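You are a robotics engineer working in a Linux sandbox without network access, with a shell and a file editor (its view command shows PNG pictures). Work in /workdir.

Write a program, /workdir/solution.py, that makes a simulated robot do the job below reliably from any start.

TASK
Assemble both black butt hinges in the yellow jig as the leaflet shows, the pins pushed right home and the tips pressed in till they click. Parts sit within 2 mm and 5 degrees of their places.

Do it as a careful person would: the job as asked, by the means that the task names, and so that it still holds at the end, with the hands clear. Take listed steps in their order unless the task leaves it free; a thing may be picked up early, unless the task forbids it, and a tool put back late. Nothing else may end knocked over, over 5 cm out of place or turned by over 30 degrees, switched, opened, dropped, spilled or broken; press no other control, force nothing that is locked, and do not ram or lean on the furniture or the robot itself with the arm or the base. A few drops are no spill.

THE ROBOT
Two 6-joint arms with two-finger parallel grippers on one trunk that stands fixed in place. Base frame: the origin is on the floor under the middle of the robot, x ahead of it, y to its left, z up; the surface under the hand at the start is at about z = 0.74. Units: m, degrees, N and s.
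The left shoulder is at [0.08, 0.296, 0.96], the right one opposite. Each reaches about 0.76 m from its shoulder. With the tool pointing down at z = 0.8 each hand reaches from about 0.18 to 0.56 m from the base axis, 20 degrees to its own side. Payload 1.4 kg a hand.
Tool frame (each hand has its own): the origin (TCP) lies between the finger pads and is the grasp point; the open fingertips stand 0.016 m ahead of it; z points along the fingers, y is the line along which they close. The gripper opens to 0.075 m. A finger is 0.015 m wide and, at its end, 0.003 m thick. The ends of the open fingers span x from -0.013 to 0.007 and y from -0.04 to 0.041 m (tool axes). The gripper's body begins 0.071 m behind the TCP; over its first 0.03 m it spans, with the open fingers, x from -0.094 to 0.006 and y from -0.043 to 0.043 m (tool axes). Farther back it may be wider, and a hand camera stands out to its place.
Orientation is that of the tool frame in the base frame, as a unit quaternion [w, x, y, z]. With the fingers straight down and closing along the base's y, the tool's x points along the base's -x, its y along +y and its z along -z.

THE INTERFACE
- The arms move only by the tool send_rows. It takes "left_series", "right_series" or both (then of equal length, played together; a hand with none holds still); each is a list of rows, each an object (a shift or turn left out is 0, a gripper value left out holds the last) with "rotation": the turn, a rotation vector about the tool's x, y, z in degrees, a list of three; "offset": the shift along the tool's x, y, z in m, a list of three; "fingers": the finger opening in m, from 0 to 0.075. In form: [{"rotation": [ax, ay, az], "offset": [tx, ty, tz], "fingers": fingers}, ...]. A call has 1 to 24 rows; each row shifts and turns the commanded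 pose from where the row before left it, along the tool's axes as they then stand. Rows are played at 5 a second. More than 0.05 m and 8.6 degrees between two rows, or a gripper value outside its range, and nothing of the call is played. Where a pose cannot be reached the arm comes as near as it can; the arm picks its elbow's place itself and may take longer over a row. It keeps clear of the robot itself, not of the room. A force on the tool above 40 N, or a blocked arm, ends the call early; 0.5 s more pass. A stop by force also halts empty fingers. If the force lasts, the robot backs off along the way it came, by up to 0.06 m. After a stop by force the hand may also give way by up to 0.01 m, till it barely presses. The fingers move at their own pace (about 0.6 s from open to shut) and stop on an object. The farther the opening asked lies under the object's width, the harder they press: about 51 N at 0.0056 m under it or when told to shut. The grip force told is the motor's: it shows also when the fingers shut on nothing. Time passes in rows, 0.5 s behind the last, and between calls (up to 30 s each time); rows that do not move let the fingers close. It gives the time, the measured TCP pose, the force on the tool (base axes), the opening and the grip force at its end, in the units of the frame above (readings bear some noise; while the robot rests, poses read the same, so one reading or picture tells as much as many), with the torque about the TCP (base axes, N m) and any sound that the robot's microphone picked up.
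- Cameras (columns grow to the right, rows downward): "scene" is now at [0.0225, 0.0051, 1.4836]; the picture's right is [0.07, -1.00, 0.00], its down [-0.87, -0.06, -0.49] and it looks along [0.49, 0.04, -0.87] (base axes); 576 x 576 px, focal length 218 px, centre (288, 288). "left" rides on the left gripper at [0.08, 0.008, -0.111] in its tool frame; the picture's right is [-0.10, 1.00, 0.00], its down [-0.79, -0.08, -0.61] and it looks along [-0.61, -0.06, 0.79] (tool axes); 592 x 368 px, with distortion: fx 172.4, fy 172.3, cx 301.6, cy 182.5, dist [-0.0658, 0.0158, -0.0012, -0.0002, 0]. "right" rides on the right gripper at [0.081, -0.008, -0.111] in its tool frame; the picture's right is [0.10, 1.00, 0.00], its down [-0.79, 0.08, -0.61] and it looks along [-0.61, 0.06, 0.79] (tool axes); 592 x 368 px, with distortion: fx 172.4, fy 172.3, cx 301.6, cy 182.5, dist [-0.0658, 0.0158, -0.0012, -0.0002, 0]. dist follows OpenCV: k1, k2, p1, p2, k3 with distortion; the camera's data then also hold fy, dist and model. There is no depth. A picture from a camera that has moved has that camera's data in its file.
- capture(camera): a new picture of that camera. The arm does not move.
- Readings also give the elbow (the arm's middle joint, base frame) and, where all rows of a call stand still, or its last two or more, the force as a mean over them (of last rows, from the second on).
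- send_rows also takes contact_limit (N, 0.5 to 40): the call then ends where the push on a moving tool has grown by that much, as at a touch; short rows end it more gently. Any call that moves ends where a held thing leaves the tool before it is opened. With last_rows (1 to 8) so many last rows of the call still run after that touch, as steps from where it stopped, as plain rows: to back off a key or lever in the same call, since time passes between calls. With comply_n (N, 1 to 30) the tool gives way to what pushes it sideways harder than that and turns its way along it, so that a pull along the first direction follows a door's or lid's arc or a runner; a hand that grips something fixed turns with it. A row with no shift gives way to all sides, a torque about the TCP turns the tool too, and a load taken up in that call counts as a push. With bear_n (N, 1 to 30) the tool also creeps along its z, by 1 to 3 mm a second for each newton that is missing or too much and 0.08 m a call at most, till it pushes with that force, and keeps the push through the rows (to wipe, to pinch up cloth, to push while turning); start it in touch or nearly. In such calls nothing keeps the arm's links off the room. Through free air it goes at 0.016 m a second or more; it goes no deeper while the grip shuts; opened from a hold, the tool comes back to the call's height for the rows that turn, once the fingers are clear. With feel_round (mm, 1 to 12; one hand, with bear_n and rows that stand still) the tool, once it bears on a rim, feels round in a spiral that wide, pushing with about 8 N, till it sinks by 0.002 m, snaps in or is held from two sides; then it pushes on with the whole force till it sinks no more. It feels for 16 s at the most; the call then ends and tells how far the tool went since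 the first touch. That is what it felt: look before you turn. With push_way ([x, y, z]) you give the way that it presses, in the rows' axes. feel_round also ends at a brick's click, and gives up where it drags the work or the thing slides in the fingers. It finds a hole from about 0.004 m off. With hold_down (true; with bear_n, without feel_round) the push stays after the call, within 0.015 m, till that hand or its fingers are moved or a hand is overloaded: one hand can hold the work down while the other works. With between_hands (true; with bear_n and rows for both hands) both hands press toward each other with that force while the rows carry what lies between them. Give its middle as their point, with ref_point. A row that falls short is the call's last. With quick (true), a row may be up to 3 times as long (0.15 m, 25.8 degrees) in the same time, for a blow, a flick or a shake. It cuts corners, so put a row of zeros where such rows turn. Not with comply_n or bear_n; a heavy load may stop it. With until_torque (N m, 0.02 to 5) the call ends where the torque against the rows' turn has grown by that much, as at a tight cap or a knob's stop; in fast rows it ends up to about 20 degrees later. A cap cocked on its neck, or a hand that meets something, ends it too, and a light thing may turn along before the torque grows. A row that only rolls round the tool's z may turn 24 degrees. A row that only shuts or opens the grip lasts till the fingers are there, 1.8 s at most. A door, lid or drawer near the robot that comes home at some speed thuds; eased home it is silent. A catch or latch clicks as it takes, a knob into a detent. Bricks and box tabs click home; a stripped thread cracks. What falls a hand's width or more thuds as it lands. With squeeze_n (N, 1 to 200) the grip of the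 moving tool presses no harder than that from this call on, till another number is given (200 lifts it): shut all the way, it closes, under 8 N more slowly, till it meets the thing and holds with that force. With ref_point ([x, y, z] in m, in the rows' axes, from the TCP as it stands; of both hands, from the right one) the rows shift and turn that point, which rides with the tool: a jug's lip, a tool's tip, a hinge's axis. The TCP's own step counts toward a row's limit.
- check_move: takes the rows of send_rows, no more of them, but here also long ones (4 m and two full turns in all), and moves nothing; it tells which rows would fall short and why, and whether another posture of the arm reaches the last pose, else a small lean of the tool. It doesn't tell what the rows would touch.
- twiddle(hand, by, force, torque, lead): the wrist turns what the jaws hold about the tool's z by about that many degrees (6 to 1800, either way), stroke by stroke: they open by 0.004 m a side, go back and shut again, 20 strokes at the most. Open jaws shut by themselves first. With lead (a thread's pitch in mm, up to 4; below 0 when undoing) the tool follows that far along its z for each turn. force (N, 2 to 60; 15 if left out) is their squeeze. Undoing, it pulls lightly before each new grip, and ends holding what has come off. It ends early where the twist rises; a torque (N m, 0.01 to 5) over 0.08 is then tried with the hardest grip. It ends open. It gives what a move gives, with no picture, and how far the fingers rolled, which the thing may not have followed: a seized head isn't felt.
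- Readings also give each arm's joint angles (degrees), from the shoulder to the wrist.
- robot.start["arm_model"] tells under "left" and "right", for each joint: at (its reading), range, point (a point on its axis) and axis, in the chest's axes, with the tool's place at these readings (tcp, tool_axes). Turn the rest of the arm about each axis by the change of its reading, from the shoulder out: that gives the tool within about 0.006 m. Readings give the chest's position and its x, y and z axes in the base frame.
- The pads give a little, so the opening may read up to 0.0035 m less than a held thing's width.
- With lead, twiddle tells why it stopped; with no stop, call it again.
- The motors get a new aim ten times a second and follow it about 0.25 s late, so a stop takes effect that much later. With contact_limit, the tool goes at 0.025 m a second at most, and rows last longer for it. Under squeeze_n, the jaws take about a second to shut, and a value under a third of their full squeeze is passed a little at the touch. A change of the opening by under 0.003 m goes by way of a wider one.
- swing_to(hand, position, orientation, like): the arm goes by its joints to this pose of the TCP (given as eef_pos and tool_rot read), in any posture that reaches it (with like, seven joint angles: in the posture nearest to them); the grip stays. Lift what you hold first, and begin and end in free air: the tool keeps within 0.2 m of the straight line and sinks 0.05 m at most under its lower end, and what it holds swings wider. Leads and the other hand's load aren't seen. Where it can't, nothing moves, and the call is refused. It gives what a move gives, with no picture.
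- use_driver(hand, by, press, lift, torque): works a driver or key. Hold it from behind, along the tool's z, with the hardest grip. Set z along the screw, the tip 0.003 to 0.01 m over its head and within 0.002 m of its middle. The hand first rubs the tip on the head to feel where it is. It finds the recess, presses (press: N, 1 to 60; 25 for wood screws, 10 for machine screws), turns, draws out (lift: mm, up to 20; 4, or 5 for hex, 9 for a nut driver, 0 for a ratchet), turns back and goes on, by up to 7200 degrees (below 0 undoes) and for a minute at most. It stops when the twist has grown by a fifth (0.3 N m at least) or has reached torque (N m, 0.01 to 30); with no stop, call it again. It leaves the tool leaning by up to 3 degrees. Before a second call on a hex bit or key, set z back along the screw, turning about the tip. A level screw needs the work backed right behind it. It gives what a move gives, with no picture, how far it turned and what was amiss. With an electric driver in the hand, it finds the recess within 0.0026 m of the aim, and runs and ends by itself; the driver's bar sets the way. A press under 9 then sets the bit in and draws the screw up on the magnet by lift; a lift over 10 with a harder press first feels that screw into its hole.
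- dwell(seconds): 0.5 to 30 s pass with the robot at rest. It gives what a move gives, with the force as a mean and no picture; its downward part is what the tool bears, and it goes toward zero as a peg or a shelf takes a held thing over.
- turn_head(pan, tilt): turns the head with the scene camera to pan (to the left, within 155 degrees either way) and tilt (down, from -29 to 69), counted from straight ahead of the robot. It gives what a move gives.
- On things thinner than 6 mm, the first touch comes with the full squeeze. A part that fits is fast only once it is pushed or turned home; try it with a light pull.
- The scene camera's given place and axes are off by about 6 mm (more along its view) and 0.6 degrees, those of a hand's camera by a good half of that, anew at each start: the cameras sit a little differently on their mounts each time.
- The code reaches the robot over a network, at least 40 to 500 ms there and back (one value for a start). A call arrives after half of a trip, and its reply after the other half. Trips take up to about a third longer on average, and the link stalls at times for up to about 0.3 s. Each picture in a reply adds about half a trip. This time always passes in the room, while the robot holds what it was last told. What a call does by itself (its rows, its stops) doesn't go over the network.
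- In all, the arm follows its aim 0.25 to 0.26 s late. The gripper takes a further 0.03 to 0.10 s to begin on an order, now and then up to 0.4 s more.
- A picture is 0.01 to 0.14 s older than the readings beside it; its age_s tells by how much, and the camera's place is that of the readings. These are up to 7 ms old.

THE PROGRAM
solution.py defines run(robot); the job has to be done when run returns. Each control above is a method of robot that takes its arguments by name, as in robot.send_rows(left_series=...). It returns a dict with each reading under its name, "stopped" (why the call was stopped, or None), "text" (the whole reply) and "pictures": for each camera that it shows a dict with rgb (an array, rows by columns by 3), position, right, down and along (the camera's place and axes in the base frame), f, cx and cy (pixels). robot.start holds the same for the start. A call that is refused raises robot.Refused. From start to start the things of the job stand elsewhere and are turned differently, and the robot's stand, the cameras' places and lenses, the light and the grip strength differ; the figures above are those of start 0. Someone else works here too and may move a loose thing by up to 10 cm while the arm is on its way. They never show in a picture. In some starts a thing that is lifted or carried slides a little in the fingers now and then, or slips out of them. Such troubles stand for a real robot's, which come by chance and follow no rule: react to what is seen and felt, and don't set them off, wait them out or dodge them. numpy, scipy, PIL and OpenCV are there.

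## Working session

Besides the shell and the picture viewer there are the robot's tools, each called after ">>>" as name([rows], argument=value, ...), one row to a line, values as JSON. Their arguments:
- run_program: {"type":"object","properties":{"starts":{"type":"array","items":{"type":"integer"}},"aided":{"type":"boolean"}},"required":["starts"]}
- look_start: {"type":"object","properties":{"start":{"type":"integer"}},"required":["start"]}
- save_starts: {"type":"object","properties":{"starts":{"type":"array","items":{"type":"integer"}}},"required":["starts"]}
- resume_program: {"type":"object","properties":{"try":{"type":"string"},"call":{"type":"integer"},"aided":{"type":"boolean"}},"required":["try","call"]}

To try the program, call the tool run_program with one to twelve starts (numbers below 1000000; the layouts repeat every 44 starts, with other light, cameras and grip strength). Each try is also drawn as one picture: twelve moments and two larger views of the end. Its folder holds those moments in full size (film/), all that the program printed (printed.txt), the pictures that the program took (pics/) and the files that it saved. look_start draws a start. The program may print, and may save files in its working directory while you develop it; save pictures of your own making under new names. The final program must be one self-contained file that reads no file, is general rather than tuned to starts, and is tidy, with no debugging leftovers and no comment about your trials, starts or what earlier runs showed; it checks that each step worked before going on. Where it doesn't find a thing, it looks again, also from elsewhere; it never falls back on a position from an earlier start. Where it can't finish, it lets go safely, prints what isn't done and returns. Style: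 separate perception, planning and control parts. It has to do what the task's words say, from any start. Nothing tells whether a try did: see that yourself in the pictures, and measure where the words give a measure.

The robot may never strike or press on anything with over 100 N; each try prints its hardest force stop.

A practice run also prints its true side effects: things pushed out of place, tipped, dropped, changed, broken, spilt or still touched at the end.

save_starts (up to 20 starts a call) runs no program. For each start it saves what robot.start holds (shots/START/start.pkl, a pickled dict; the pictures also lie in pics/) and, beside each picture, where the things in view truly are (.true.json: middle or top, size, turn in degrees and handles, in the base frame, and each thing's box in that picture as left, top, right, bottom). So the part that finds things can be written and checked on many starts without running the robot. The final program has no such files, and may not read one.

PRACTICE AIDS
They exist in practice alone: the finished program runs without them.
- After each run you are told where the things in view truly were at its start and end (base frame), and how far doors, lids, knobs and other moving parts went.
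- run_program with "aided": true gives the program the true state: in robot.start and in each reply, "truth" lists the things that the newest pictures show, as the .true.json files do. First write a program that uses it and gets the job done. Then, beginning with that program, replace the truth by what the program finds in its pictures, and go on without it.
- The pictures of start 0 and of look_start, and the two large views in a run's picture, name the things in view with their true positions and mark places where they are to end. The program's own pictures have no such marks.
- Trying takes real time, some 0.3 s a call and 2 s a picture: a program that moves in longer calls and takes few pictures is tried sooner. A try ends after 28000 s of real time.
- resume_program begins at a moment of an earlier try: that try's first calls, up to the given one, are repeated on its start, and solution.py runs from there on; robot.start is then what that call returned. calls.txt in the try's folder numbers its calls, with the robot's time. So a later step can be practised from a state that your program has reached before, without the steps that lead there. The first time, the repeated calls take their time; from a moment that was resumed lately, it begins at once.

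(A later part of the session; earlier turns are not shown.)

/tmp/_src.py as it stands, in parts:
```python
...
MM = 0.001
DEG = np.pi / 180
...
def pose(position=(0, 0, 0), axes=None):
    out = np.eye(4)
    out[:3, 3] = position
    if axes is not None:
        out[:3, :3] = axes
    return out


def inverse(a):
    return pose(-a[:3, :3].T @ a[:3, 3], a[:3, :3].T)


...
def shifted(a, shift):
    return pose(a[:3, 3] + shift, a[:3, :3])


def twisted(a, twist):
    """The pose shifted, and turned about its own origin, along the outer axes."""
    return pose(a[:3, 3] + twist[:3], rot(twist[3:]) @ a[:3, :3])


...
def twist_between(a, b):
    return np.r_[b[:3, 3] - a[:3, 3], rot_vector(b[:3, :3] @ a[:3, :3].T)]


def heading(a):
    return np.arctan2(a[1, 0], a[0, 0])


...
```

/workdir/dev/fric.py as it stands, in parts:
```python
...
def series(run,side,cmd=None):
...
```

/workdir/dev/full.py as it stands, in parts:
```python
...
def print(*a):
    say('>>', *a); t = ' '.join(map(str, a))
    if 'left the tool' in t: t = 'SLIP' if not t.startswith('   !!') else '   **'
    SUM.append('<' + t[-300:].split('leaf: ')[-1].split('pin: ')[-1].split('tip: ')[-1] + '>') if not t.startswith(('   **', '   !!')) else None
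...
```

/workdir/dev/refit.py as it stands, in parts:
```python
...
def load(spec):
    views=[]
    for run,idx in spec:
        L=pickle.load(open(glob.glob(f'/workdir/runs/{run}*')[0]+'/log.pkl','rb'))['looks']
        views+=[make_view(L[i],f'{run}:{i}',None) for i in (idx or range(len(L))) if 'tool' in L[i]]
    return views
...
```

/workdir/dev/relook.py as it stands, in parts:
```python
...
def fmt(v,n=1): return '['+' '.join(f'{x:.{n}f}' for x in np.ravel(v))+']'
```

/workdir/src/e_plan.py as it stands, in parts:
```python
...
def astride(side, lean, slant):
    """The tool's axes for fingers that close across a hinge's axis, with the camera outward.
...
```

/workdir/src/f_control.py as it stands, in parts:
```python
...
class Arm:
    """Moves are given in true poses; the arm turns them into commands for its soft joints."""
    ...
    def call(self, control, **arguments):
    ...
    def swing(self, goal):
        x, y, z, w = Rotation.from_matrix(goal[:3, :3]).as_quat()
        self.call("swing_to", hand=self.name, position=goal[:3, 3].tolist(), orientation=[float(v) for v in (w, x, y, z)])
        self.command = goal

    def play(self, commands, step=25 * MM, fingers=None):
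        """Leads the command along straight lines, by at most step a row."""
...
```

```bash
cd /workdir; cat dev/full.py dev/build.py dev/calls.py; ls dev
```

```text
_run, _feed, _head_gap, _press, _sway, _plan, _survey, _point, _for_part = run, Arm.feed, head_gap, Arm.press, Arm.sway, plan_transfer, Bench.survey, with_point_seen, Hands.for_part
MAXT = 8
class Abort(Exception): pass
def feed(self, goal, way, till, slack, steer):
    n = self.robot.n; ok = _feed(self, goal, way, till, slack, steer)
    say(f'   feed {ok} c{n}-{self.robot.n} short {self.short(goal, way) / MM:.1f} till {till / MM:.1f} miss', fmt(twist_between(goal, self.tool) * U), 'F', fmt(self.force), 'lead', fmt(twist_between(self.reading, self.command) * U, 0))
    if not ok and self.short(goal, way) > till + 2.5 * MM: SUM.append(f'{self.short(goal, way) / MM:.0f}!')
    return ok
def trace(self, n, goal):
    err = self.error.predict(self.angles, self.travel)[0]; out = []
    for c in CALLS[n:]:
        r = c[3]
        if f'{self.name}_eef_pos' in r:
            out.append(fmt((np.array(r[f'{self.name}_eef_pos']) + err[:3] - goal[:3, 3]) * 1000) + 'F' + fmt(r[f'{self.name}_force'], 0) + (str(r.get('heard') or '')))
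            if r.get('heard'): SUM.append(f'{r["heard"]}{abs(r[self.name + "_force"][1]):.0f}')
    return ' '.join(out)
def press(self, goal, *a, **k):
    n = len(CALLS); ok = _press(self, goal, *a, **k); say('   press', ok, trace(self, n, goal)); SUM.append('P'); return ok
def sway(self, goal, *a, **k):
    n = len(CALLS); ok = _sway(self, goal, *a, **k); say('   sway', ok, trace(self, n, goal)); SUM.append('sway' + '-+'[int(ok)]); return ok
def head_gap(*a):
    g = _head_gap(*a); say(f'   gap {g / MM:.2f}'); SUM.append(f'g{g / MM:.1f}'); return g
def with_point_seen(picture, pin, across):
    p = _point(picture, pin, across); say('   point', fmt((apply(p, PIN_LENGTH * Y) - apply(pin.pose, PIN_LENGTH * Y)) * 1000)); return p
def plan_transfer(kin, sides, part, seat, obstacles):
    t0 = time.process_time(); plan = _plan(kin, sides, part, seat, obstacles)
    if not plan: say('   no plan', sides); SUM.append('noplan'); return plan
    grip, arrival = plan; z = grip[:3, 2]; z2 = (inverse(seat) @ arrival @ grip)[:3, 2]
    t = f'(s{np.arcsin(abs(z[1])) / DEG:.0f} l{np.arctan2(z[0], -z[2]) / DEG:.0f}>{np.arctan2(z2[0], -z2[2]) / DEG:.0f})'
    say('   plan', t, sides, 'grip', fmt(grip[:3, 3] * 1000), f'strain {kin.strain(part.pose @ grip):.1f} {kin.strain(arrival @ grip):.1f} {time.process_time() - t0:.1f}s'); return plan
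def survey(self, arm, name, point):
    t0 = time.process_time(); parts = _survey(self, arm, name, point)
    for b in parts:
        say('   see', b.name, fmt(b.centre() * 1000), 'yaw', round(heading(b.pose) / DEG, 1), 'tilt', round(np.arccos(min(b.pose[2, 2], 1)) / DEG, 1), self.in_slot(b), truth_of(self, arm.robot, b), f'{time.process_time() - t0:.1f}s')
        if not self.in_slot(b): SUM.append('stray')
    if not parts: SUM.append('none')
    return parts
def for_part(self, name):
    checkpoint(self.bench, self); say(f'=== {name} c{self.left.robot.n} t={self.left.robot.t}'); SUM.append('|' + {LEAF3: '3', LEAF2: '2'}.get(name, name[0]))
    if sum(s.startswith('<') for s in SUM) > MAXT or self.left.robot.n > 1300: raise Abort()
    return _for_part(self, name)
_print = print
def say(*a): NOTES.append(' '.join(map(str, a)))
def print(*a):
    say('>>', *a); t = ' '.join(map(str, a))
    if 'left the tool' in t: t = 'SLIP' if not t.startswith('   !!') else '   **'
    SUM.append('<' + t[-300:].split('leaf: ')[-1].split('pin: ')[-1].split('tip: ')[-1] + '>') if not t.startswith(('   **', '   !!')) else None
Arm.feed, Arm.press, Arm.sway, Bench.survey, Hands.for_part = feed, press, sway, survey, for_part
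@guarded
def _go(robot):
    try:
        if 'BLOB' in globals(): finish(*restore(robot, BLOB))
        else: _run(robot)
    except Abort: SUM.append('ABORT')
def run(robot):
    _go(robot); open('notes.txt', 'w').write('\n'.join(NOTES) + '\n'); _print(' '.join(SUM), f'calls={len(CALLS)} t={CALLS[-1][3].get("t")}')
# usage: build.py [experiment.py [run_dir checkpoint]] | final
import sys, base64, zlib; sys.path.insert(0,'/workdir/dev')
from lib import *
s=source()
if sys.argv[1]!='final':
    s+=open('/workdir/dev/harness.py').read()
    if len(sys.argv)>2:
        blob=pickle.load(open(sys.argv[2]+'/log.pkl','rb'))['states'][sys.argv[3]]
        st=pickle.loads(blob)
        s+='\nimport base64, zlib\nBLOB=zlib.decompress(base64.b64decode(%r))\n'%base64.b64encode(zlib.compress(blob)).decode()
    s+='\n'+open(sys.argv[1]).read()
open('/workdir/solution.py','w').write(s); compile(s,'solution.py','exec'); print(len(s))
# usage: calls.py run first last [arm]
import sys; sys.path.insert(0,'/workdir/dev')
from relook import *
d=pickle.load(open(glob.glob(f'/workdir/runs/{sys.argv[1]}*')[0]+'/log.pkl','rb')); a,b=int(sys.argv[2]),int(sys.argv[3])
cmd={}; st=pickle.loads(list(d['states'].values())[0]); KIN={}
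for nm,x in zip(('left','right'),st['arms']): KIN[nm]=Kinematics.__new__(Kinematics); KIN[nm].__dict__.update(x['kin'])
def jl(arm,P,c,r):
    q=np.radians(np.delete(r[f'{arm}_joint angles'],2)); qc=KIN[arm].solve(c,q); qp=KIN[arm].solve(P,q)
    return 'dq'+(fmt((qc-q)/DEG) if qc is not None else 'X')+(' fk'+fmt((qp-q)/DEG) if '-k' in sys.argv and qp is not None else '')
for n,name,k,r in d['calls']:
    for arm in ('left','right'):
        if f'{arm}_eef_pos' not in r: continue
        w,x,y,z=r[f'{arm}_tool_rot']; P=pose(r[f'{arm}_eef_pos'],Rotation.from_quat([x,y,z,w]).as_matrix())
        if name=='swing_to' and k['hand']==arm:
            w,x,y,z=k['orientation']; cmd[arm]=pose(k['position'],Rotation.from_quat([x,y,z,w]).as_matrix())
        if f'{arm}_series' in k:
            c=cmd.get(arm,P)
            for row in k[f'{arm}_series']: c=c@pose(row['offset'],rot(np.array(row['rotation'])*DEG))
            cmd[arm]=P if r['stopped'] or 'out of reach' in r['text'] else c
            if a<=n<=b: print(n,arm[0],len(k[f'{arm}_series']),'pos',fmt(P[:3,3]*1000),'lead',fmt(twist_between(P,cmd[arm])*U),'F',fmt(r[f'{arm}_force']),'J',fmt(np.delete(r[f'{arm}_joint angles'],2),0),jl(arm,P,cmd[arm],r),f"g{r[f'{arm}_finger_gap']*1000:.1f}",r['stopped'] or '',r.get('heard') or '', *( [r['text'][:300]] if '-t' in sys.argv else []))
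    if a<=n<=b and name=='capture': print(n,'capture')
allfit.pkl
build.py
calls.py
fing.pkl
fingfit.py
fingfit2.py
fric.py
full.py
geo.py
grid.py
harness.py
heads.py
kin.py
lib.py
logm.py
mont.py
old
refit.py
relook.py
show.py
stack.py
stats.py
sub.py
t_fix.py
t_gap.py
t_reach.py
t_survey.py
x1.py
x2.py
x3.py
x4.py
x5.py
x6.py
```

```bash
cd /workdir; cat dev/harness.py; cut -c1-260 runs/020_start17/notes.txt | head -40
```

```text
# ---------------------------------------------------------------- dev harness
import pickle, time, traceback
LOOKS, CALLS, NOTES, SUM = [], [], [], []
U = np.array([1000] * 3 + [1 / DEG] * 3)
np.set_printoptions(suppress=True, linewidth=200)
def say(*a):
    print(*a)
def fmt(v, n=1):
    return '[' + ' '.join(f'{x:.{n}f}' for x in np.ravel(v)) + ']'
class Spy:
    def __init__(s, robot):
        s.r = robot; s.start = robot.start; s.Refused = robot.Refused; s.n = 0; s.shot = None; s.t = 0; s.truth = None
    def __getattr__(s, name):
        def f(**k):
            r = getattr(s.r, name)(**k); s.n += 1; s.t = r.get('t', s.t)
            if name == 'capture': s.shot = r['pictures'][k['camera']]; s.truth = r.get('truth')
            CALLS.append((s.n, name, k, {a: b for a, b in r.items() if a != 'pictures'}))
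            if r.get('stopped'): print(f'   !! call {s.n} stopped: {r["stopped"]}')
            for key in r:
                if 'sound' in key or 'heard' in key: print(f'   ** call {s.n} {key}: {r[key]}')
            return r
        return f
def truth_of(bench, robot, b):
    """true middle minus believed middle, both from the jig"""
    things = [t for t in robot.truth or [] if b.name in t['name']]
    if not things: return ''
    jig = bench.fixtures[JIG].pose; true_jig = np.r_[np.round((jig[:2, 3] - (0.45, 0.03)) / 0.05) * 0.05 + (0.45, 0.03), TABLE_Z]
    own = np.array({LEAF3: (19.6, 0, 0), LEAF2: (-14.6, 0, 0), PIN: (0, 38, 0), TIP: (0, 5, 0)}[b.name]) * MM
    mine = apply(inverse(jig) @ b.pose, own) + true_jig
    t = min(things, key=lambda t: np.linalg.norm(t['centre'] - mine))
    return f" TRUE{fmt((t['centre'] - true_jig) * 1000, 0)} err{fmt((mine - t['centre']) * 1000)} tilt{t['tilt']} z{t['foot_top_z']}"
_look = Bench.look
def look(self, arm, spot, unknowns=(), **k):
    unknowns = list(unknowns); tool0 = arm.tool; hold0 = arm.hold; t0 = time.process_time()
    cov = arm.error.predict(arm.angles, arm.travel)[1]
    before = [u.body.pose for u in unknowns]
    scene0 = [(b.name, b.pose) for b in self.scene()]
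    rec = dict(arm=arm.name, tool0=tool0, cov=cov, mount=arm.mount, gap=arm.gap, reading=arm.reading, command=arm.command, angles=arm.angles, travel=arm.travel,
               scene0=scene0, held=arm.held and (arm.held.name, hold0), unknowns=[(u.body.name, u.mean, u.root, u.pivot) for u in unknowns],
               where=[f.name for f in traceback.extract_stack(limit=3)[:2] if f.name != 'sight'][-1], nloose=len(self.loose), force=arm.force, spot=spot, firm=k.get('firm', False))
    LOOKS.append(rec)
    try:
        view = _look(self, arm, spot, unknowns, **k)
    finally:
        rec['shot'] = arm.robot.shot; rec['call'] = arm.robot.n
    rec['tool'] = view.carrier.body.pose; rec['scene'] = [(b.name, b.pose) for b in view.scene[:-1]]
    rec['fitted'] = [(b.name, b.pose) for b in view.outlines]; rec['post'] = view.covariance
    s = f'L{len(LOOKS)-1} c{arm.robot.n} {rec["where"]} {arm.name[0]} surprise{fmt(twist_between(tool0, rec["tool"]) * U)} sup ' + ' '.join(f'{view.support(b):.2f}/{o.weight.sum():.0f}' for b, o in view.outlines.items())
    for u, p in zip(unknowns, before): s += f' moved{fmt(twist_between(p, u.body.pose) * U)}'
    if arm.held:
        d = twist_between(rec['tool'] @ hold0, arm.held.pose) * U; s += f' slid{fmt(d)}'
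        if np.linalg.norm(d[:3]) > 2 or np.abs(d[3:]).max() > 3: SUM.append(f'slid{np.linalg.norm(d[:3]):.0f}mm{np.linalg.norm(d[3:]):.0f}d@L{len(LOOKS)-1}')
    jig = self.fixtures[JIG].pose
    for b in [u.body for u in unknowns] + ([arm.held] if arm.held else []):
        own = inverse(jig) @ b.pose
        if np.abs(own[:2, 3]).max() < 0.17:
            nest = NESTS[np.argmin(np.abs(NESTS[:, 0] - own[0, 3]))]
            s += f' injig{fmt(twist_between(pose(nest), own) * U)}'
    rec['truth'] = arm.robot.truth
    for b in ([arm.held] if arm.held else []) + [u.body for u in unknowns]:
        s += truth_of(self, arm.robot, b)
    rec['line'] = s; say(s + f' {time.process_time() - t0:.1f}s')
    return view
Bench.look = look
def state_of(bench, hands):
    arms = [hands.left, hands.right]
    return dict(fixtures={n: b.pose for n, b in bench.fixtures.items()}, loose=[(b.name, b.pose) for b in bench.loose], lost=bench.lost, taken=bench.taken_from,
                hinges=[({n: b.pose for n, b in h.parts.items()}, h.checked) for h in bench.hinges], busy=hands.busy and arms.index(hands.busy),
                arms=[dict(kin=a.kinematics.__dict__, err={k: v for k, v in a.error.__dict__.items() if k != 'kinematics'}, held=a.held and (a.held.name, a.held.pose),
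                           rest={k: v for k, v in a.__dict__.items() if k not in ('robot', 'kinematics', 'error', 'held', 'reply')}) for a in arms])
STATES = {}
def checkpoint(bench, hands):
    n = hands.left.robot.n; STATES[str(n)] = pickle.dumps(state_of(bench, hands))
def restore(robot, blob):
    st = pickle.loads(blob); bench = Bench({n: body_of(n, p) for n, p in st['fixtures'].items()})
    bench.loose = [body_of(*b) for b in st['loose']]; bench.lost = st['lost']; bench.taken_from = st.get('taken'); arms = []
    for h, (parts, checked) in zip(bench.hinges, st['hinges']): h.parts = {n: body_of(n, p) for n, p in parts.items()}; h.checked = checked
    for d in st['arms']:
        a = Arm.__new__(Arm); a.__dict__.update(d['rest']); a.robot = robot; a.__dict__.setdefault('lead', np.zeros(6))
        a.kinematics = Kinematics.__new__(Kinematics); a.kinematics.__dict__.update(d['kin'])
        a.error = ArmError(a.kinematics); a.error.__dict__.update(d['err']); a.held = d['held'] and body_of(*d['held']); arms.append(a)
    hands = Hands(bench, *arms); hands.busy = None if st['busy'] is None else arms[st['busy']]
    return bench, hands
def guarded(body):
    def run(robot):
        try:
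            body(Spy(robot))
        except Exception:
            print(traceback.format_exc()[-1200:])
        finally:
            pickle.dump(dict(looks=LOOKS, calls=CALLS, states=STATES, notes=NOTES), open('log.pkl', 'wb'))
    return run
=== three-knuckle leaf c5 t=3.0
L0 c7 survey l surprise[-9.6 2.6 4.2 -1.8 -3.3 4.1] sup 0.94/196 0.1s
L1 c9 survey l surprise[-1.6 1.4 -0.3 -0.4 -0.1 0.2] sup 0.85/197 0.1s
   see three-knuckle leaf [585.4 254.0 761.2] yaw 0.4 tilt 0.0 True  TRUE[47 367 24] err[-0.4 1.3 0.5] tilt90 z[0.758, 0.771] 3.0s
   see three-knuckle leaf [570.1 120.1 761.2] yaw 0.6 tilt 0.0 False  TRUE[31 233 24] err[-0.2 1.5 0.5] tilt90 z[0.758, 0.771] 3.0s
   plan (s40 l32>32) [1] grip [-5.6 5.7 8.9] strain 0.0 0.4 0.8s
L2 c11 take l surprise[-5.2 3.4 1.9 -0.4 -0.6 -0.2] sup 0.97/249 0.66/77 moved[0.5 0.4 -0.0 0.0 0.0 0.2] TRUE[31 233 24] err[0.4 1.9 0.5] tilt90 z[0.758, 0.771] 0.1s
L3 c13 take l surprise[-0.5 -0.5 -0.3 0.2 0.2 -0.3] sup 0.81/247 0.85/55 moved[-0.1 -0.1 -0.0 0.0 0.0 0.1] TRUE[31 233 24] err[0.3 1.9 0.5] tilt90 z[0.758, 0.771] 0.2s
L4 c16 take l surprise[-0.1 1.6 -0.5 -0.1 -0.1 0.2] sup 0.67/234 0.77/64 moved[-0.2 -0.5 -0.0 0.0 0.0 -0.0] TRUE[31 233 24] err[0.1 1.4 0.5] tilt90 z[0.758, 0.771] 0.2s
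L5 c23 take l surprise[-0.5 0.4 -1.0 -0.0 0.2 0.2] sup 0.99/214 0.78/60 slid[-0.1 -1.4 -0.0 0.1 0.7 0.0] TRUE[31 233 59] err[0.4 1.1 0.5] tilt90 z[0.792, 0.807] 0.2s
L6 c26 approaches l surprise[-6.6 3.8 -4.9 0.1 0.2 -0.4] sup 0.82/901 0.95/61 slid[-0.0 -0.0 -0.0 -0.0 0.2 -0.3] injig[-6.6 5.2 24.4 0.6 0.4 -0.7] TRUE[68 6 55] err[0.0 -1.1 -0.2] tilt90 z[0.788, 0.802] 0.6s
L7 c31 approaches l surprise[-3.6 2.0 -6.4 0.4 0.6 -0.1] sup 0.83/866 0.95/58 slid[-0.1 -0.0 -0.0 -0.0 -0.0 -0.1] injig[-5.0 2.3 13.8 0.2 0.3 -0.0] TRUE[70 3 44] err[-0.4 -0.7 0.2] tilt90 z[0.778, 0.791] 0.4s
>> far hinge, three-knuckle leaf: something is in the left hand's way
>> putting back: something is in the left hand's way
   feed False c35-39 short 44.5 till 20.0 miss [4.2 -2.8 44.5 -0.9 -1.4 -0.2] F [-1.1 0.7 0.5] lead [0 -2 -0 -0 -0 -0]
=== three-knuckle leaf c42 t=54.6
>> three-knuckle leaf: the jig is not where the left camera should see it
>>    !! call 47 stopped: stopped in row 2 (left hand): the arm was blocked; the commanded pose is now the measured one
>> three-knuckle leaf: the left arm stopped in row 2 (left hand): the arm was blocked; the commanded pose is now the measured one
>> three-knuckle leaf: a place is out of the arm's reach
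L9 c51 survey l surprise[0.2 -0.7 -0.8 -0.1 0.0 -0.1] sup 0.60/552 0.3s
L10 c54 survey l surprise[0.1 -1.4 -1.1 0.0 0.0 -0.2] sup 0.68/437 0.4s
   see three-knuckle leaf [603.0 -105.9 771.3] yaw -0.1 tilt 12.4 False  TRUE[62 9 35] err[0.0 -0.7 0.2] tilt90 z[0.762, 0.788] 4.4s
   plan (s40 l32>32) [1] grip [-5.6 5.7 8.9] strain 0.0 0.4 0.9s
>> far hinge, three-knuckle leaf: something is in the left hand's way
=== three-knuckle leaf c59 t=82.6
>> three-knuckle leaf: a pose is out of the left arm's reach
L11 c61 survey l surprise[-2.3 -1.6 0.5 -0.1 -0.1 -0.3] sup 0.80/670 0.3s
L12 c63 survey l surprise[-0.2 0.5 1.9 0.0 -0.0 -0.1] sup 0.69/530 0.2s
   see three-knuckle leaf [602.5 -105.7 771.5] yaw -0.4 tilt 12.8 False  TRUE[62 9 35] err[-0.6 -0.5 0.4] tilt90 z[0.762, 0.788] 3.7s
   plan (s40 l32>32) [1] grip [-5.6 5.7 8.9] strain 0.0 0.4 1.0s
>> far hinge, three-knuckle leaf: something is in the left hand's way
=== three-knuckle leaf c68 t=100.0
>> three-knuckle leaf: a pose is out of the left arm's reach
L13 c71 survey l surprise[0.2 -0.2 0.6 -0.2 0.1 -0.1] sup 0.80/661 0.3s
L14 c74 survey l surprise[0.2 -0.3 0.3 -0.0 -0.2 0.1] sup 0.65/522 0.3s
   see three-knuckle leaf [601.4 -104.6 772.4] yaw 0.2 tilt 12.3 False  TRUE[62 9 35] err[-1.7 0.6 1.2] tilt90 z[0.762, 0.788] 4.6s
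   plan (s40 l32>32) [1] grip [-5.6 5.7 8.9] strain 0.0 0.4 1.2s
>> far hinge, three-knuckle leaf: something is in the left hand's way
=== three-knuckle leaf c79 t=120.2
```

```bash
cd /workdir; python3 dev/calls.py 020_start17 18 50 | cut -c1-220; python3 - <<'E'
import sys; sys.path.insert(0,'dev')
from relook import *
for run in ['020_start17','020_start39','020_start0']:
    d=pickle.load(open(f'runs/{run}/log.pkl','rb'))
    print(run)
    for i,l in enumerate(d['looks'][:9]):
        if 'tool' in l: print(i,l['where'],fmt(twist_between(l['reading'],l['tool'])*U),fmt(l['angles']/DEG,0))
    st=pickle.loads(list(d['states'].values())[0]); print({k:fmt(v[:3,3]*1000)+f'{heading(v)/DEG:.1f}' for k,v in st['fixtures'].items()})
E
```

```text
18 l 1 pos [564.0 116.4 764.0] lead [-0.2 -0.6 -2.1 0.1 0.2 0.1] F [-1.7 0.9 0.7] J [15 48 101 -6 59 -78] dq[0.1 0.4 -0.2 0.0 0.2 0.1] g22.1  
19 l 1 pos [564.3 116.4 764.8] lead [-0.5 -0.6 -2.9 0.2 0.4 0.1] F [-0.6 0.2 0.5] J [15 48 101 -7 59 -78] dq[0.2 0.5 -0.2 0.2 0.2 0.0] g12.0  
20 l 4 pos [554.9 118.9 784.4] lead [9.7 -3.4 14.9 -0.5 -2.5 -0.3] F [0.7 -0.3 -3.6] J [15 44 101 0 59 -78] dq[0.2 -1.0 -0.7 -0.8 0.1 -0.2] g12.0  
21 l 3 pos [562.0 117.4 794.5] lead [9.2 -3.6 16.6 -0.8 -2.9 -0.4] F [0.0 0.9 -1.8] J [15 43 100 0 60 -78] dq[0.0 -1.2 -0.4 -1.2 -0.4 -0.3] g12.0  
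22 l 1 pos [564.2 116.8 800.5] lead [8.8 -3.8 15.2 -0.9 -2.7 -0.5] F [1.5 -0.2 -1.2] J [15 43 100 -0 60 -79] dq[0.1 -1.0 -0.3 -1.5 -0.4 -0.2] g12.0  
23 capture
24 l 10 pos [599.7 -106.7 792.8] lead [8.1 -7.3 13.8 -1.4 -2.0 -0.0] F [-5.0 4.0 -0.3] J [36 74 42 20 74 -63] dq[0.1 0.5 -2.6 -0.4 0.1 0.0] g12.0  
25 l 2 pos [604.0 -110.4 798.4] lead [6.3 -7.1 13.3 -1.6 -1.8 -0.0] F [-2.5 1.6 -1.1] J [36 75 39 21 74 -63] dq[0.2 0.1 -1.7 -1.0 0.0 0.2] g12.0  
26 capture
27 l 2 pos [609.8 -114.2 790.4] lead [5.0 -5.6 12.6 -1.4 -1.7 -0.2] F [-3.4 2.2 -1.0] J [36 79 32 24 75 -62] dq[0.1 -0.7 0.0 -1.7 -0.0 0.1] g12.0  
28 l 1 pos [609.1 -113.9 788.6] lead [5.4 -6.4 16.1 -1.7 -2.0 -0.2] F [0.6 0.4 -0.6] J [36 79 33 23 75 -62] dq[0.1 -0.9 -0.1 -1.6 -0.1 0.2] g12.0  
29 l 1 pos [608.6 -115.3 789.6] lead [6.0 -5.9 18.1 -1.7 -2.4 -0.2] F [3.6 -3.0 -1.7] J [37 79 33 23 75 -62] dq[0.1 -1.4 0.6 -2.0 -0.1 -0.2] g12.0  
30 l 1 pos [608.9 -114.8 793.2] lead [6.3 -6.1 16.8 -1.4 -2.0 -0.4] F [4.8 -4.5 -3.3] J [37 77 36 21 75 -62] dq[0.0 -0.4 -1.6 -0.4 -0.2 -0.2] g12.0  
31 capture
32 l 2 pos [609.0 -114.3 781.9] lead [9.3 -7.6 23.6 -2.2 -3.2 -0.3] F [1.4 -1.0 -1.3] J [36 82 28 26 75 -62] dq[0.1 -1.6 0.3 -2.5 -0.0 -0.3] g12.0  
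33 l 6 pos [609.5 -114.4 782.0] lead [-0.5 0.1 -0.1 -0.1 0.5 0.1] F [2.5 -1.3 -1.0] J [37 81 29 25 75 -62] dq[-0.0 0.4 -0.8 0.8 -0.3 0.2] g12.0  
34 l 4 pos [607.5 -113.0 800.9] lead [7.5 -6.6 19.5 -1.9 -2.5 -0.3] F [3.1 -2.1 -2.5] J [37 80 26 30 75 -62] dq[0.1 -0.8 -0.8 -1.5 -0.1 -0.2] g12.0  
35 l 5 pos [601.4 -106.7 785.9] lead [6.1 -6.3 15.0 -1.3 -1.9 -0.2] F [5.0 -3.6 -2.6] J [36 80 29 30 75 -62] dq[0.1 0.1 -2.1 -0.3 0.0 -0.1] g12.0  
36 l 2 pos [601.0 -107.2 785.0] lead [6.5 -5.8 10.9 -1.3 -1.7 -0.1] F [4.2 -3.4 -2.4] J [37 80 30 29 75 -62] dq[0.0 0.6 -2.5 -0.3 -0.1 -0.0] g12.0  
37 l 2 pos [603.9 -107.5 781.9] lead [3.7 -5.4 9.0 -1.1 -1.4 -0.2] F [-4.0 3.1 -0.2] J [36 81 28 29 75 -62] dq[0.2 -0.1 -0.7 -0.9 0.0 -0.0] g12.0  
38 l 2 pos [605.8 -110.0 782.2] lead [1.3 -2.8 3.7 -0.5 -0.5 -0.1] F [1.1 -1.0 0.1] J [36 81 28 28 75 -62] dq[0.1 0.0 -0.6 -0.2 -0.1 0.1] g12.0  
39 l 2 pos [605.9 -109.8 781.4] lead [0.4 -2.4 -0.5 -0.2 -0.1 -0.0] F [-1.1 0.7 0.5] J [36 80 30 26 75 -62] dq[0.1 1.1 -2.1 0.8 -0.1 0.2] g12.0  
40 l 1 pos [607.9 -111.2 782.8] lead [-1.6 -1.0 -1.9 -0.1 0.1 -0.1] F [0.5 -0.8 -0.7] J [36 82 26 28 75 -62] dq[0.1 -0.5 1.6 -1.1 -0.1 0.2] g22.3  
41 l 4 pos [607.3 -107.6 822.4] lead [-5.4 6.4 -12.0 1.8 2.7 0.2] F [2.0 -1.7 0.9] J [36 69 48 14 75 -63] dq[-0.2 1.0 -1.3 3.6 -0.1 0.1] g21.9  
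42 l 5 pos [594.7 -94.6 797.7] lead [-0.5 1.6 -5.7 0.3 0.8 0.1] F [0.2 0.3 0.1] J [36 70 47 21 75 -63] dq[-0.2 0.8 -0.6 0.5 -0.1 0.1] g22.1  
43 l 2 pos [593.8 -95.4 804.7] lead [3.4 -1.0 8.5 -0.5 -0.7 0.1] F [4.8 -3.4 -0.9] J [36 70 46 22 75 -63] dq[-0.1 -0.3 -0.9 0.4 -0.1 0.1] g22.1  
44 l 9 pos [559.9 -82.8 869.5] lead [3.0 -2.5 6.0 -0.7 -0.5 0.1] F [2.6 -1.9 -0.8] J [38 72 21 50 89 -5] dqX g74.6  
45 capture
46 l 4 pos [560.2 -0.7 877.5] lead [-1.4 1.7 -2.5 0.5 1.2 0.1] F [0.4 -0.5 -0.3] J [31 49 65 28 89 -4] dq[-0.1 0.7 -1.2 1.8 -0.2 0.1] g74.6  
47 l 2 pos [545.8 6.7 854.3] lead [0.0 0.0 0.0 0.0 0.0 0.0] F [-0.6 0.1 0.3] J [31 49 67 29 89 -4] dq[0.0 -0.1 0.2 -0.1 0.1 0.0] g74.6 stopped in row 2 (left hand): the arm was blocked; the commanded pose is now the meas
48 l 5 pos [492.0 -92.0 892.2] lead [-9.8 3.3 -13.5 1.2 1.6 -0.4] F [-2.6 3.4 0.1] J [42 53 52 40 89 -5] dq[0.4 -0.4 3.0 -0.7 -0.0 0.2] g74.6  
49 l 4 pos [484.0 -87.2 876.8] lead [-10.6 2.1 -12.2 1.1 1.8 -0.4] F [4.3 -3.0 -0.1] J [42 52 56 39 89 -5] dq[0.5 -0.2 2.3 -0.0 -0.2 0.3] g74.6  
50 l 1 pos [479.8 -86.6 871.3] lead [-9.8 1.8 -9.8 1.1 1.4 -0.2] F [-3.2 3.6 -1.3] J [43 52 56 39 89 -5] dq[0.4 -0.2 2.1 -0.0 -0.1 0.3] g74.6  
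020_start17
0 survey [-9.6 2.6 4.2 -1.8 -3.3 4.1] [13 46 62 52 90 -0]
1 survey [-10.5 2.9 3.3 -2.1 -3.1 4.3] [16 36 80 47 90 -1]
2 take [-15.5 8.8 9.3 -2.3 -1.0 2.8] [13 37 106 1 58 -80]
3 take [-15.3 8.1 9.3 -2.1 -0.9 2.6] [13 44 104 -4 58 -80]
4 take [-15.0 9.5 9.2 -2.3 -0.9 2.8] [14 47 102 -6 59 -79]
5 take [-15.6 9.3 8.4 -2.4 -0.8 3.0] [15 43 100 -0 60 -79]
6 approaches [-17.8 8.2 5.5 -3.0 -0.0 2.5] [36 75 39 21 74 -63]
7 approaches [-21.1 9.8 0.1 -2.7 0.5 2.4] [37 77 36 21 75 -62]
{'jig': '[543.4 -114.5 740.0]0.2', 'leaf tray': '[547.8 187.1 740.0]0.4', 'pin rack': '[550.5 -446.7 740.0]-0.1', 'tip rack': '[408.5 125.3 740.0]-0.1'}
020_start39
0 survey [9.7 16.7 -0.1 3.5 5.3 1.5] [18 46 65 69 90 0]
1 take [10.1 20.5 -15.8 3.9 5.4 2.1] [25 18 124 8 72 -66]
2 take [11.6 21.7 -16.0 3.7 5.4 2.2] [26 21 128 0 72 -66]
3 take [12.2 22.3 -16.0 3.8 5.5 2.1] [27 24 127 -2 73 -65]
4 take [11.2 21.2 -17.3 3.9 5.6 2.0] [27 20 125 4 73 -64]
5 approaches [15.9 29.5 -18.3 5.8 4.2 1.8] [50 50 73 22 83 -45]
6 approaches [15.7 29.1 -19.5 5.8 4.4 1.8] [50 52 72 19 84 -44]
7 approaches [15.6 29.3 -19.6 5.8 4.4 1.8] [50 52 73 19 84 -44]
8 check_leaves [17.2 29.4 -19.6 5.8 3.8 1.7] [54 50 70 22 89 -42]
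{'jig': '[409.0 -111.3 740.0]-0.2', 'leaf tray': '[414.8 188.8 740.0]0.0', 'pin rack': '[414.7 -441.9 740.0]-0.4', 'tip rack': '[274.6 127.6 740.0]-0.1'}
020_start0
0 survey [-9.7 -14.7 -0.3 -0.1 0.6 -0.9] [-2 40 72 62 90 -0]
1 take [-9.3 -15.5 -0.8 0.7 0.2 -1.1] [8 29 107 30 83 -80]
2 take [-8.7 -17.0 0.1 0.6 0.2 -1.2] [7 31 109 26 81 -81]
3 take [-8.7 -15.9 -0.1 0.5 0.1 -1.1] [7 34 109 24 81 -81]
4 take [-8.9 -15.7 -0.5 0.5 0.2 -1.1] [7 31 107 29 82 -80]
5 approaches [-4.1 -7.6 -2.1 1.2 0.5 -2.3] [34 53 66 45 88 -56]
6 approaches [-3.8 -6.5 -3.2 1.4 0.4 -2.2] [35 53 68 42 88 -54]
7 approaches [-4.4 -7.8 -2.6 1.4 0.5 -2.4] [35 53 69 42 88 -53]
8 approaches [-5.4 -9.1 -3.3 1.4 0.5 -2.4] [35 53 69 41 88 -53]
{'jig': '[443.5 19.0 740.0]0.1', 'leaf tray': '[444.5 313.5 740.0]1.3', 'pin rack': '[452.9 -310.8 740.0]0.2', 'tip rack': '[307.8 254.0 740.0]1.6'}
```

```bash
cd /workdir; cat dev/fric.py | head -40; ls runs | tail -20; python3 - <<'E'
import pickle
s=pickle.load(open('shots/0/start.pkl','rb')); m=s['arm_model']['left']
for k,v in m.items(): print(k,v)
E
```

```text
import sys; sys.path.insert(0,'/workdir/dev')
from lib import *
globals().update({k:v for k,v in load_src().items() if k[:2]!='__'})
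def series(run,side,cmd=None):
    L=pickle.load(open(glob.glob(f'/workdir/runs/{run}*')[0]+'/log.pkl','rb'))
    st=pickle.loads(list(L['states'].values())[0]); k=Kinematics.__new__(Kinematics); k.__dict__.update(st['arms'][side=='right']['kin'])
    out=[]
    for n,name,a,r in L['calls']:
        if name=='swing_to' and a['hand']==side:
            w,x,y,z=a['orientation']; cmd=pose(a['position'],Rotation.from_quat([x,y,z,w]).as_matrix())
        elif name=='send_rows' and side+'_series' in a and cmd is not None:
            for row in a[side+'_series']: cmd=cmd@pose(row['offset'],rot(np.array(row['rotation'])*DEG))
        else: continue
        w,x,y,z=r[side+'_tool_rot']; rd=pose(r[side+'_eef_pos'],Rotation.from_quat([x,y,z,w]).as_matrix())
        q0=np.radians(r[side+'_joint angles'])[k.moving]
        q=k.solve(rd,q0); qc=k.solve(cmd,q0)
        if r['stopped']: cmd=rd
        if q is not None and qc is not None: out.append((n,q/DEG,qc/DEG,q0/DEG))
    return out
if __name__=='__main__':
    S=series(sys.argv[1],sys.argv[2],pose((0.27,-0.4,0.97),DOWN) if sys.argv[2]=='right' else None)
    f=lambda v,w=6,p=2:' '.join(f'{x:{w}.{p}f}' for x in v)
    for (n0,q0,c0,_),(n,q,c,_) in zip(S,S[1:]): print(f'{n:3d} dcmd',f(c-c0),'| dq',f(q-q0),'| lead',f(c-q,5))
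005_start0
006_start0
007_start34
008_start0
009_start13
010_start0
011_start0
012_start0
013_start0
014_start0
015_start0
016_start0
017_start0
017_start1
018_start0
018_start1
019_start0
020_start0
020_start17
020_start39
at [10.28, 5.6, 0.0, 102.14, 72.34, 90.03, 10.4]
range [[-148.0, 173.0], [-88.0, 118.0], [0.0, 0.0], [2.0, 175.0], [-88.0, 88.0], [2.0, 178.0], [-118.0, 118.0]]
point [[0.06, 0.3, -0.0409], [0.0797, 0.2964, 0.0], [0.0797, 0.2964, 0.0], [0.105, 0.2918, 0.2627], [0.3526, 0.2469, 0.2452], [0.3914, 0.2399, 0.1712], [0.3525, 0.247, 0.1359]]
axis [[0.0, 0.0, -1.0], [0.1785, 0.9839, 0.0], [0.0, 0.0, 0.0], [0.1785, 0.9839, 0.0], [0.1785, 0.9839, 0.0], [0.9839, -0.1785, -0.0015], [0.0014, -0.0007, 1.0]]
slides [False, False, False, False, False, False, False]
tcp [0.3083, 0.247, 0.005]
tool_axes [[-1.0, -0.0021, 0.0014], [-0.0021, 1.0, 0.0007], [-0.0014, 0.0007, -1.0]]
```

```bash
cd /workdir; cat > dev/fric2.py <<'E'
import sys; sys.path.insert(0,'/workdir/dev')
from fric import *
import cv2
pts=[[] for _ in range(6)]
for run in ['020_start0','020_start39','019_start0']:
    S=series(run,'left')
    for (n0,q0,c0,_),(n,q,c,_) in zip(S,S[1:]):
        for j in range(6): pts[j].append((c[j]-q0[j], q[j]-q0[j], np.abs(c-c0).max()))
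img=np.full((640,960,3),255,np.uint8)
for j in range(6):
    ox,oy=(j%3)*320+160,(j//3)*320+160; sc=[100,50,50,40,80,80][j]
    cv2.line(img,(ox-155,oy),(ox+155,oy),(200,200,200)); cv2.line(img,(ox,oy-155),(ox,oy+155),(200,200,200)); cv2.line(img,(ox-150,oy+150),(ox+150,oy-150),(200,200,200))
    for k in range(-4,5): cv2.line(img,(ox+k*sc,oy-4),(ox+k*sc,oy+4),(0,0,0)) if abs(k*sc)<155 else None
    for a,b,big in pts[j]:
        if abs(a*sc)<155 and abs(b*sc)<155: cv2.circle(img,(int(ox+a*sc),int(oy-b*sc)),2,(0,0,200) if big>2 else (200,0,0),-1)
cv2.imwrite('/tmp/a.png',img)
E
python3 dev/fric2.py
```

```text
(no output)
```

View /tmp/a.png

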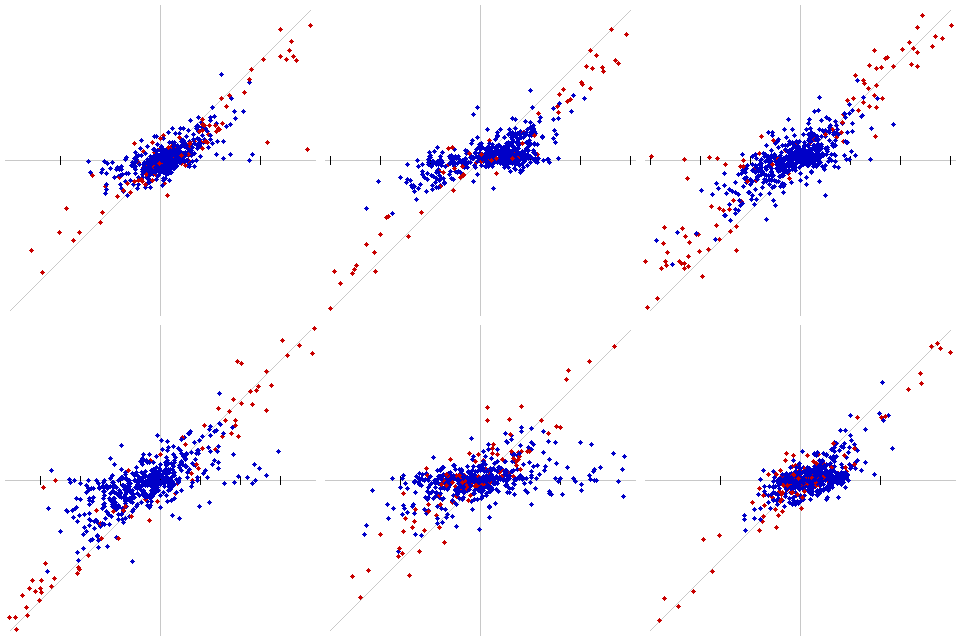

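```bash
cd /workdir; python3 - <<'E'
import sys; sys.path.insert(0,'dev')
from relook import *
for run in ['020_start17','020_start39','020_start0']:
    d=pickle.load(open(f'runs/{run}/log.pkl','rb'))
    for side in ('left','right'):
        L=[l for l in d['looks'] if l['arm']==side]
        if not L: continue
        M=[inverse(l['reading'])@pose(l['shot']['position'],Rotation.from_matrix(np.column_stack([l['shot'][k] for k in ('right','down','along')])).as_matrix()) for l in L]
        med=twisted(M[0],np.median([twist_between(M[0],m) for m in M],axis=0))
        D=np.array([twist_between(l['reading'],l['reading']@m@inverse(med))*U for l,m in zip(L,M)])
        n=np.linalg.norm(D[:,:3],axis=1)
        print(run,side,len(L),'pct50/75/90/max',np.percentile(n,[50,75,90,100]).round(2))
        if run=='020_start17': print(D[:9].round(1))
print(d['looks'][0]['shot'].keys())
E
```

```text
020_start17 left 15 pct50/75/90/max [1.25 1.79 4.37 9.02]
[[ 2.1 -0.6  0.5 -0.  -0.3  0.1]
 [ 1.  -0.6  0.3  0.1 -0.   0. ]
 [ 0.4  1.6 -0.6  0.1  0.   0.1]
 [ 0.3  1.3 -0.2  0.1 -0.  -0.1]
 [-0.3  0.5 -0.4  0.  -0.   0. ]
 [-0.4  1.  -0.9  0.1  0.1 -0. ]
 [ 0.2  1.2 -0.3 -0.   0.1 -0.1]
 [-1.9  2.2 -5.1  0.3  0.5 -0.1]
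 [-1.3  1.7 -8.8  0.6  0.8 -0.1]]
020_start39 left 115 pct50/75/90/max [0.48 0.96 1.45 3.46]
020_start39 right 17 pct50/75/90/max [0.51 0.66 0.83 1.4 ]
020_start0 left 60 pct50/75/90/max [0.41 0.65 1.33 2.99]
020_start0 right 33 pct50/75/90/max [0.34 0.55 1.12 1.34]
dict_keys(['position', 'right', 'down', 'along', 'f', 'cx', 'cy', 'fy', 'dist', 'model', 'age_s', 'rgb'])
```

```bash
cd /workdir; cat > dev/x7.py <<'E'
@guarded
def run(robot):
    arm = Arm(robot, 'left')
    for name, place, lean in (('mid', (0.50, 0.05, 0.86), 10), ('far', (0.59, -0.08, 0.85), 28)):
        goal = pose(place, astride(1, lean * DEG, 35 * DEG))
        arm.swing(pose((0.4, 0.15, 0.92), astride(1, lean * DEG, 35 * DEG))); arm.play([goal])
        def trace():
            out = [fmt(twist_between(arm.command, arm.reading)[:3] * 1000)]
            for s in (0.5, 0.5, 2):
                arm.call('dwell', seconds=s); out.append(fmt(twist_between(arm.command, arm.reading)[:3] * 1000))
            return ' '.join(out) + f" t={arm.reply['t']}"
        print(name, fmt(arm.angles / DEG, 0), trace())
        for step in ((-5, 0, 0), (1, 0, 0), (1, 0, 0), (3, 0, 0), (0, 5, 0), (0, -1, 0), (0, -1, 0), (0, 0, -5), (0, 0, 1), (0, 0, 1), (0, 0, 3)):
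            arm.play([shifted(arm.command, np.array(step) * MM)], step=6 * MM); print(step, trace())
E
python3 dev/build.py dev/x7.py
```

```text
92486
```

>>> run_program(starts=[25])

```text
start 25: the program ran to its end; ended at 145 s after 98 calls; force stops 0; side effects: none; picture: runs/021_start25/film.png
truly, at the start (base frame, m): three-knuckle leaf middle [0.597, 0.297, 0.764], turned 8.0 degrees; two-knuckle leaf middle [0.514, 0.297, 0.764], turned 179.0 degrees; button-head pin middle [0.531, -0.402, 0.764], turned 10.0 degrees; three-knuckle leaf middle [0.597, 0.163, 0.764], turned 8.0 degrees; two-knuckle leaf middle [0.514, 0.163, 0.764], turned 179.0 degrees; button-head pin middle [0.579, -0.402, 0.764], turned 10.0 degrees; button tip middle [0.415, 0.196, 0.763], turned 90.0 degrees; button tip middle [0.415, 0.14, 0.763], turned 90.0 degrees
truly, at the end (base frame, m): three-knuckle leaf middle [0.597, 0.297, 0.764], turned 8.0 degrees; two-knuckle leaf middle [0.514, 0.297, 0.764], turned 179.0 degrees; button-head pin middle [0.531, -0.402, 0.764], turned 10.0 degrees; three-knuckle leaf middle [0.597, 0.163, 0.764], turned 8.0 degrees; two-knuckle leaf middle [0.514, 0.163, 0.764], turned 179.0 degrees; button-head pin middle [0.579, -0.402, 0.764], turned 10.0 degrees; button tip middle [0.415, 0.196, 0.763], turned 90.0 degrees; button tip middle [0.415, 0.14, 0.763], turned 90.0 degrees; leaflet middle [0.819, -0.137, 0.873], turned -89.0 degrees
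mid [25 38 85 33 62 -62] [-3.2 1.7 1.2] [-3.1 1.8 1.4] [-3.1 1.7 1.4] [-3.0 1.6 1.5] t=8.3
(-5, 0, 0) [-1.1 0.5 -2.2] [-1.1 0.6 -2.4] [-1.1 0.6 -2.4] [-1.2 0.6 -2.4] t=14.1
(1, 0, 0) [-1.8 0.9 -2.1] [-1.7 0.9 -2.0] [-1.7 0.8 -1.9] [-1.6 0.8 -1.8] t=19.9
(1, 0, 0) [-2.1 0.7 -1.6] [-2.1 0.7 -1.5] [-2.0 0.7 -1.5] [-1.9 0.7 -1.4] t=25.7
(3, 0, 0) [-1.0 -0.2 2.0] [-1.0 -0.2 2.0] [-1.0 -0.2 2.0] [-0.9 -0.2 2.0] t=31.5
(0, 5, 0) [0.8 -0.5 1.3] [0.8 -0.5 1.3] [0.8 -0.5 1.3] [0.8 -0.5 1.3] t=37.3
(0, -1, 0) [0.6 0.1 1.2] [0.6 0.1 1.3] [0.6 0.1 1.2] [0.6 0.1 1.2] t=43.1
(0, -1, 0) [0.4 0.9 1.1] [0.4 0.9 1.1] [0.4 0.9 1.1] [0.4 0.9 1.1] t=48.9
(0, 0, -5) [0.9 0.5 4.3] [0.9 0.5 4.4] [0.9 0.5 4.3] [0.8 0.5 4.2] t=54.7
(0, 0, 1) [0.7 0.3 3.2] [0.7 0.3 3.1] [0.7 0.3 3.1] [0.7 0.3 3.1] t=60.5
(0, 0, 1) [0.6 0.3 2.1] [0.6 0.3 2.0] [0.6 0.3 2.0] [0.6 0.3 2.0] t=66.2
(0, 0, 3) [0.1 0.4 -0.2] [0.1 0.4 -0.4] [0.2 0.6 -0.4] [0.3 0.6 -0.3] t=72.0
far [35 63 47 28 76 -58] [0.0 -1.3 4.7] [1.5 -2.1 7.6] [1.5 -2.1 7.5] [1.4 -2.1 7.2] t=81.6
(-5, 0, 0) [-1.7 1.5 -8.2] [-1.6 1.5 -8.0] [-1.6 1.5 -7.9] [-1.7 1.4 -7.7] t=87.4
(1, 0, 0) [-0.7 0.9 -5.0] [-0.7 0.7 -4.5] [-0.7 0.7 -4.4] [-0.6 0.7 -4.3] t=93.2
(1, 0, 0) [-0.1 -0.1 -0.6] [-0.1 -0.1 -0.4] [0.0 -0.1 -0.4] [0.0 -0.1 -0.4] t=98.9
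(3, 0, 0) [-0.1 -1.0 2.8] [0.0 -1.0 2.9] [0.0 -1.0 2.9] [0.0 -1.0 2.9] t=104.7
(0, 5, 0) [-1.0 -1.5 -2.9] [-0.9 -1.1 -3.6] [-0.9 -1.1 -3.6] [-0.9 -1.0 -3.6] t=110.5
(0, -1, 0) [-0.9 -0.1 -3.6] [-0.9 -0.1 -3.5] [-0.9 -0.1 -3.5] [-0.8 -0.1 -3.4] t=116.3
(0, -1, 0) [0.2 -0.3 -0.6] [0.2 -0.3 -0.5] [0.2 -0.3 -0.5] [0.3 -0.3 -0.5] t=122.1
(0, 0, -5) [1.3 -1.0 4.5] [1.2 -1.0 4.5] [1.2 -1.0 4.4] [1.2 -0.9 4.3] t=127.8
(0, 0, 1) [1.2 -0.9 3.2] [1.2 -0.9 3.2] [1.1 -0.9 3.1] [1.1 -0.9 3.0] t=133.6
(0, 0, 1) [1.0 -1.2 2.6] [1.3 -0.6 2.0] [1.5 -0.5 1.9] [1.5 -0.5 1.9] t=139.4
(0, 0, 3) [1.3 -0.1 -1.2] [1.3 -0.1 -1.4] [1.3 -0.1 -1.4] [1.2 -0.0 -1.4] t=145.2
```

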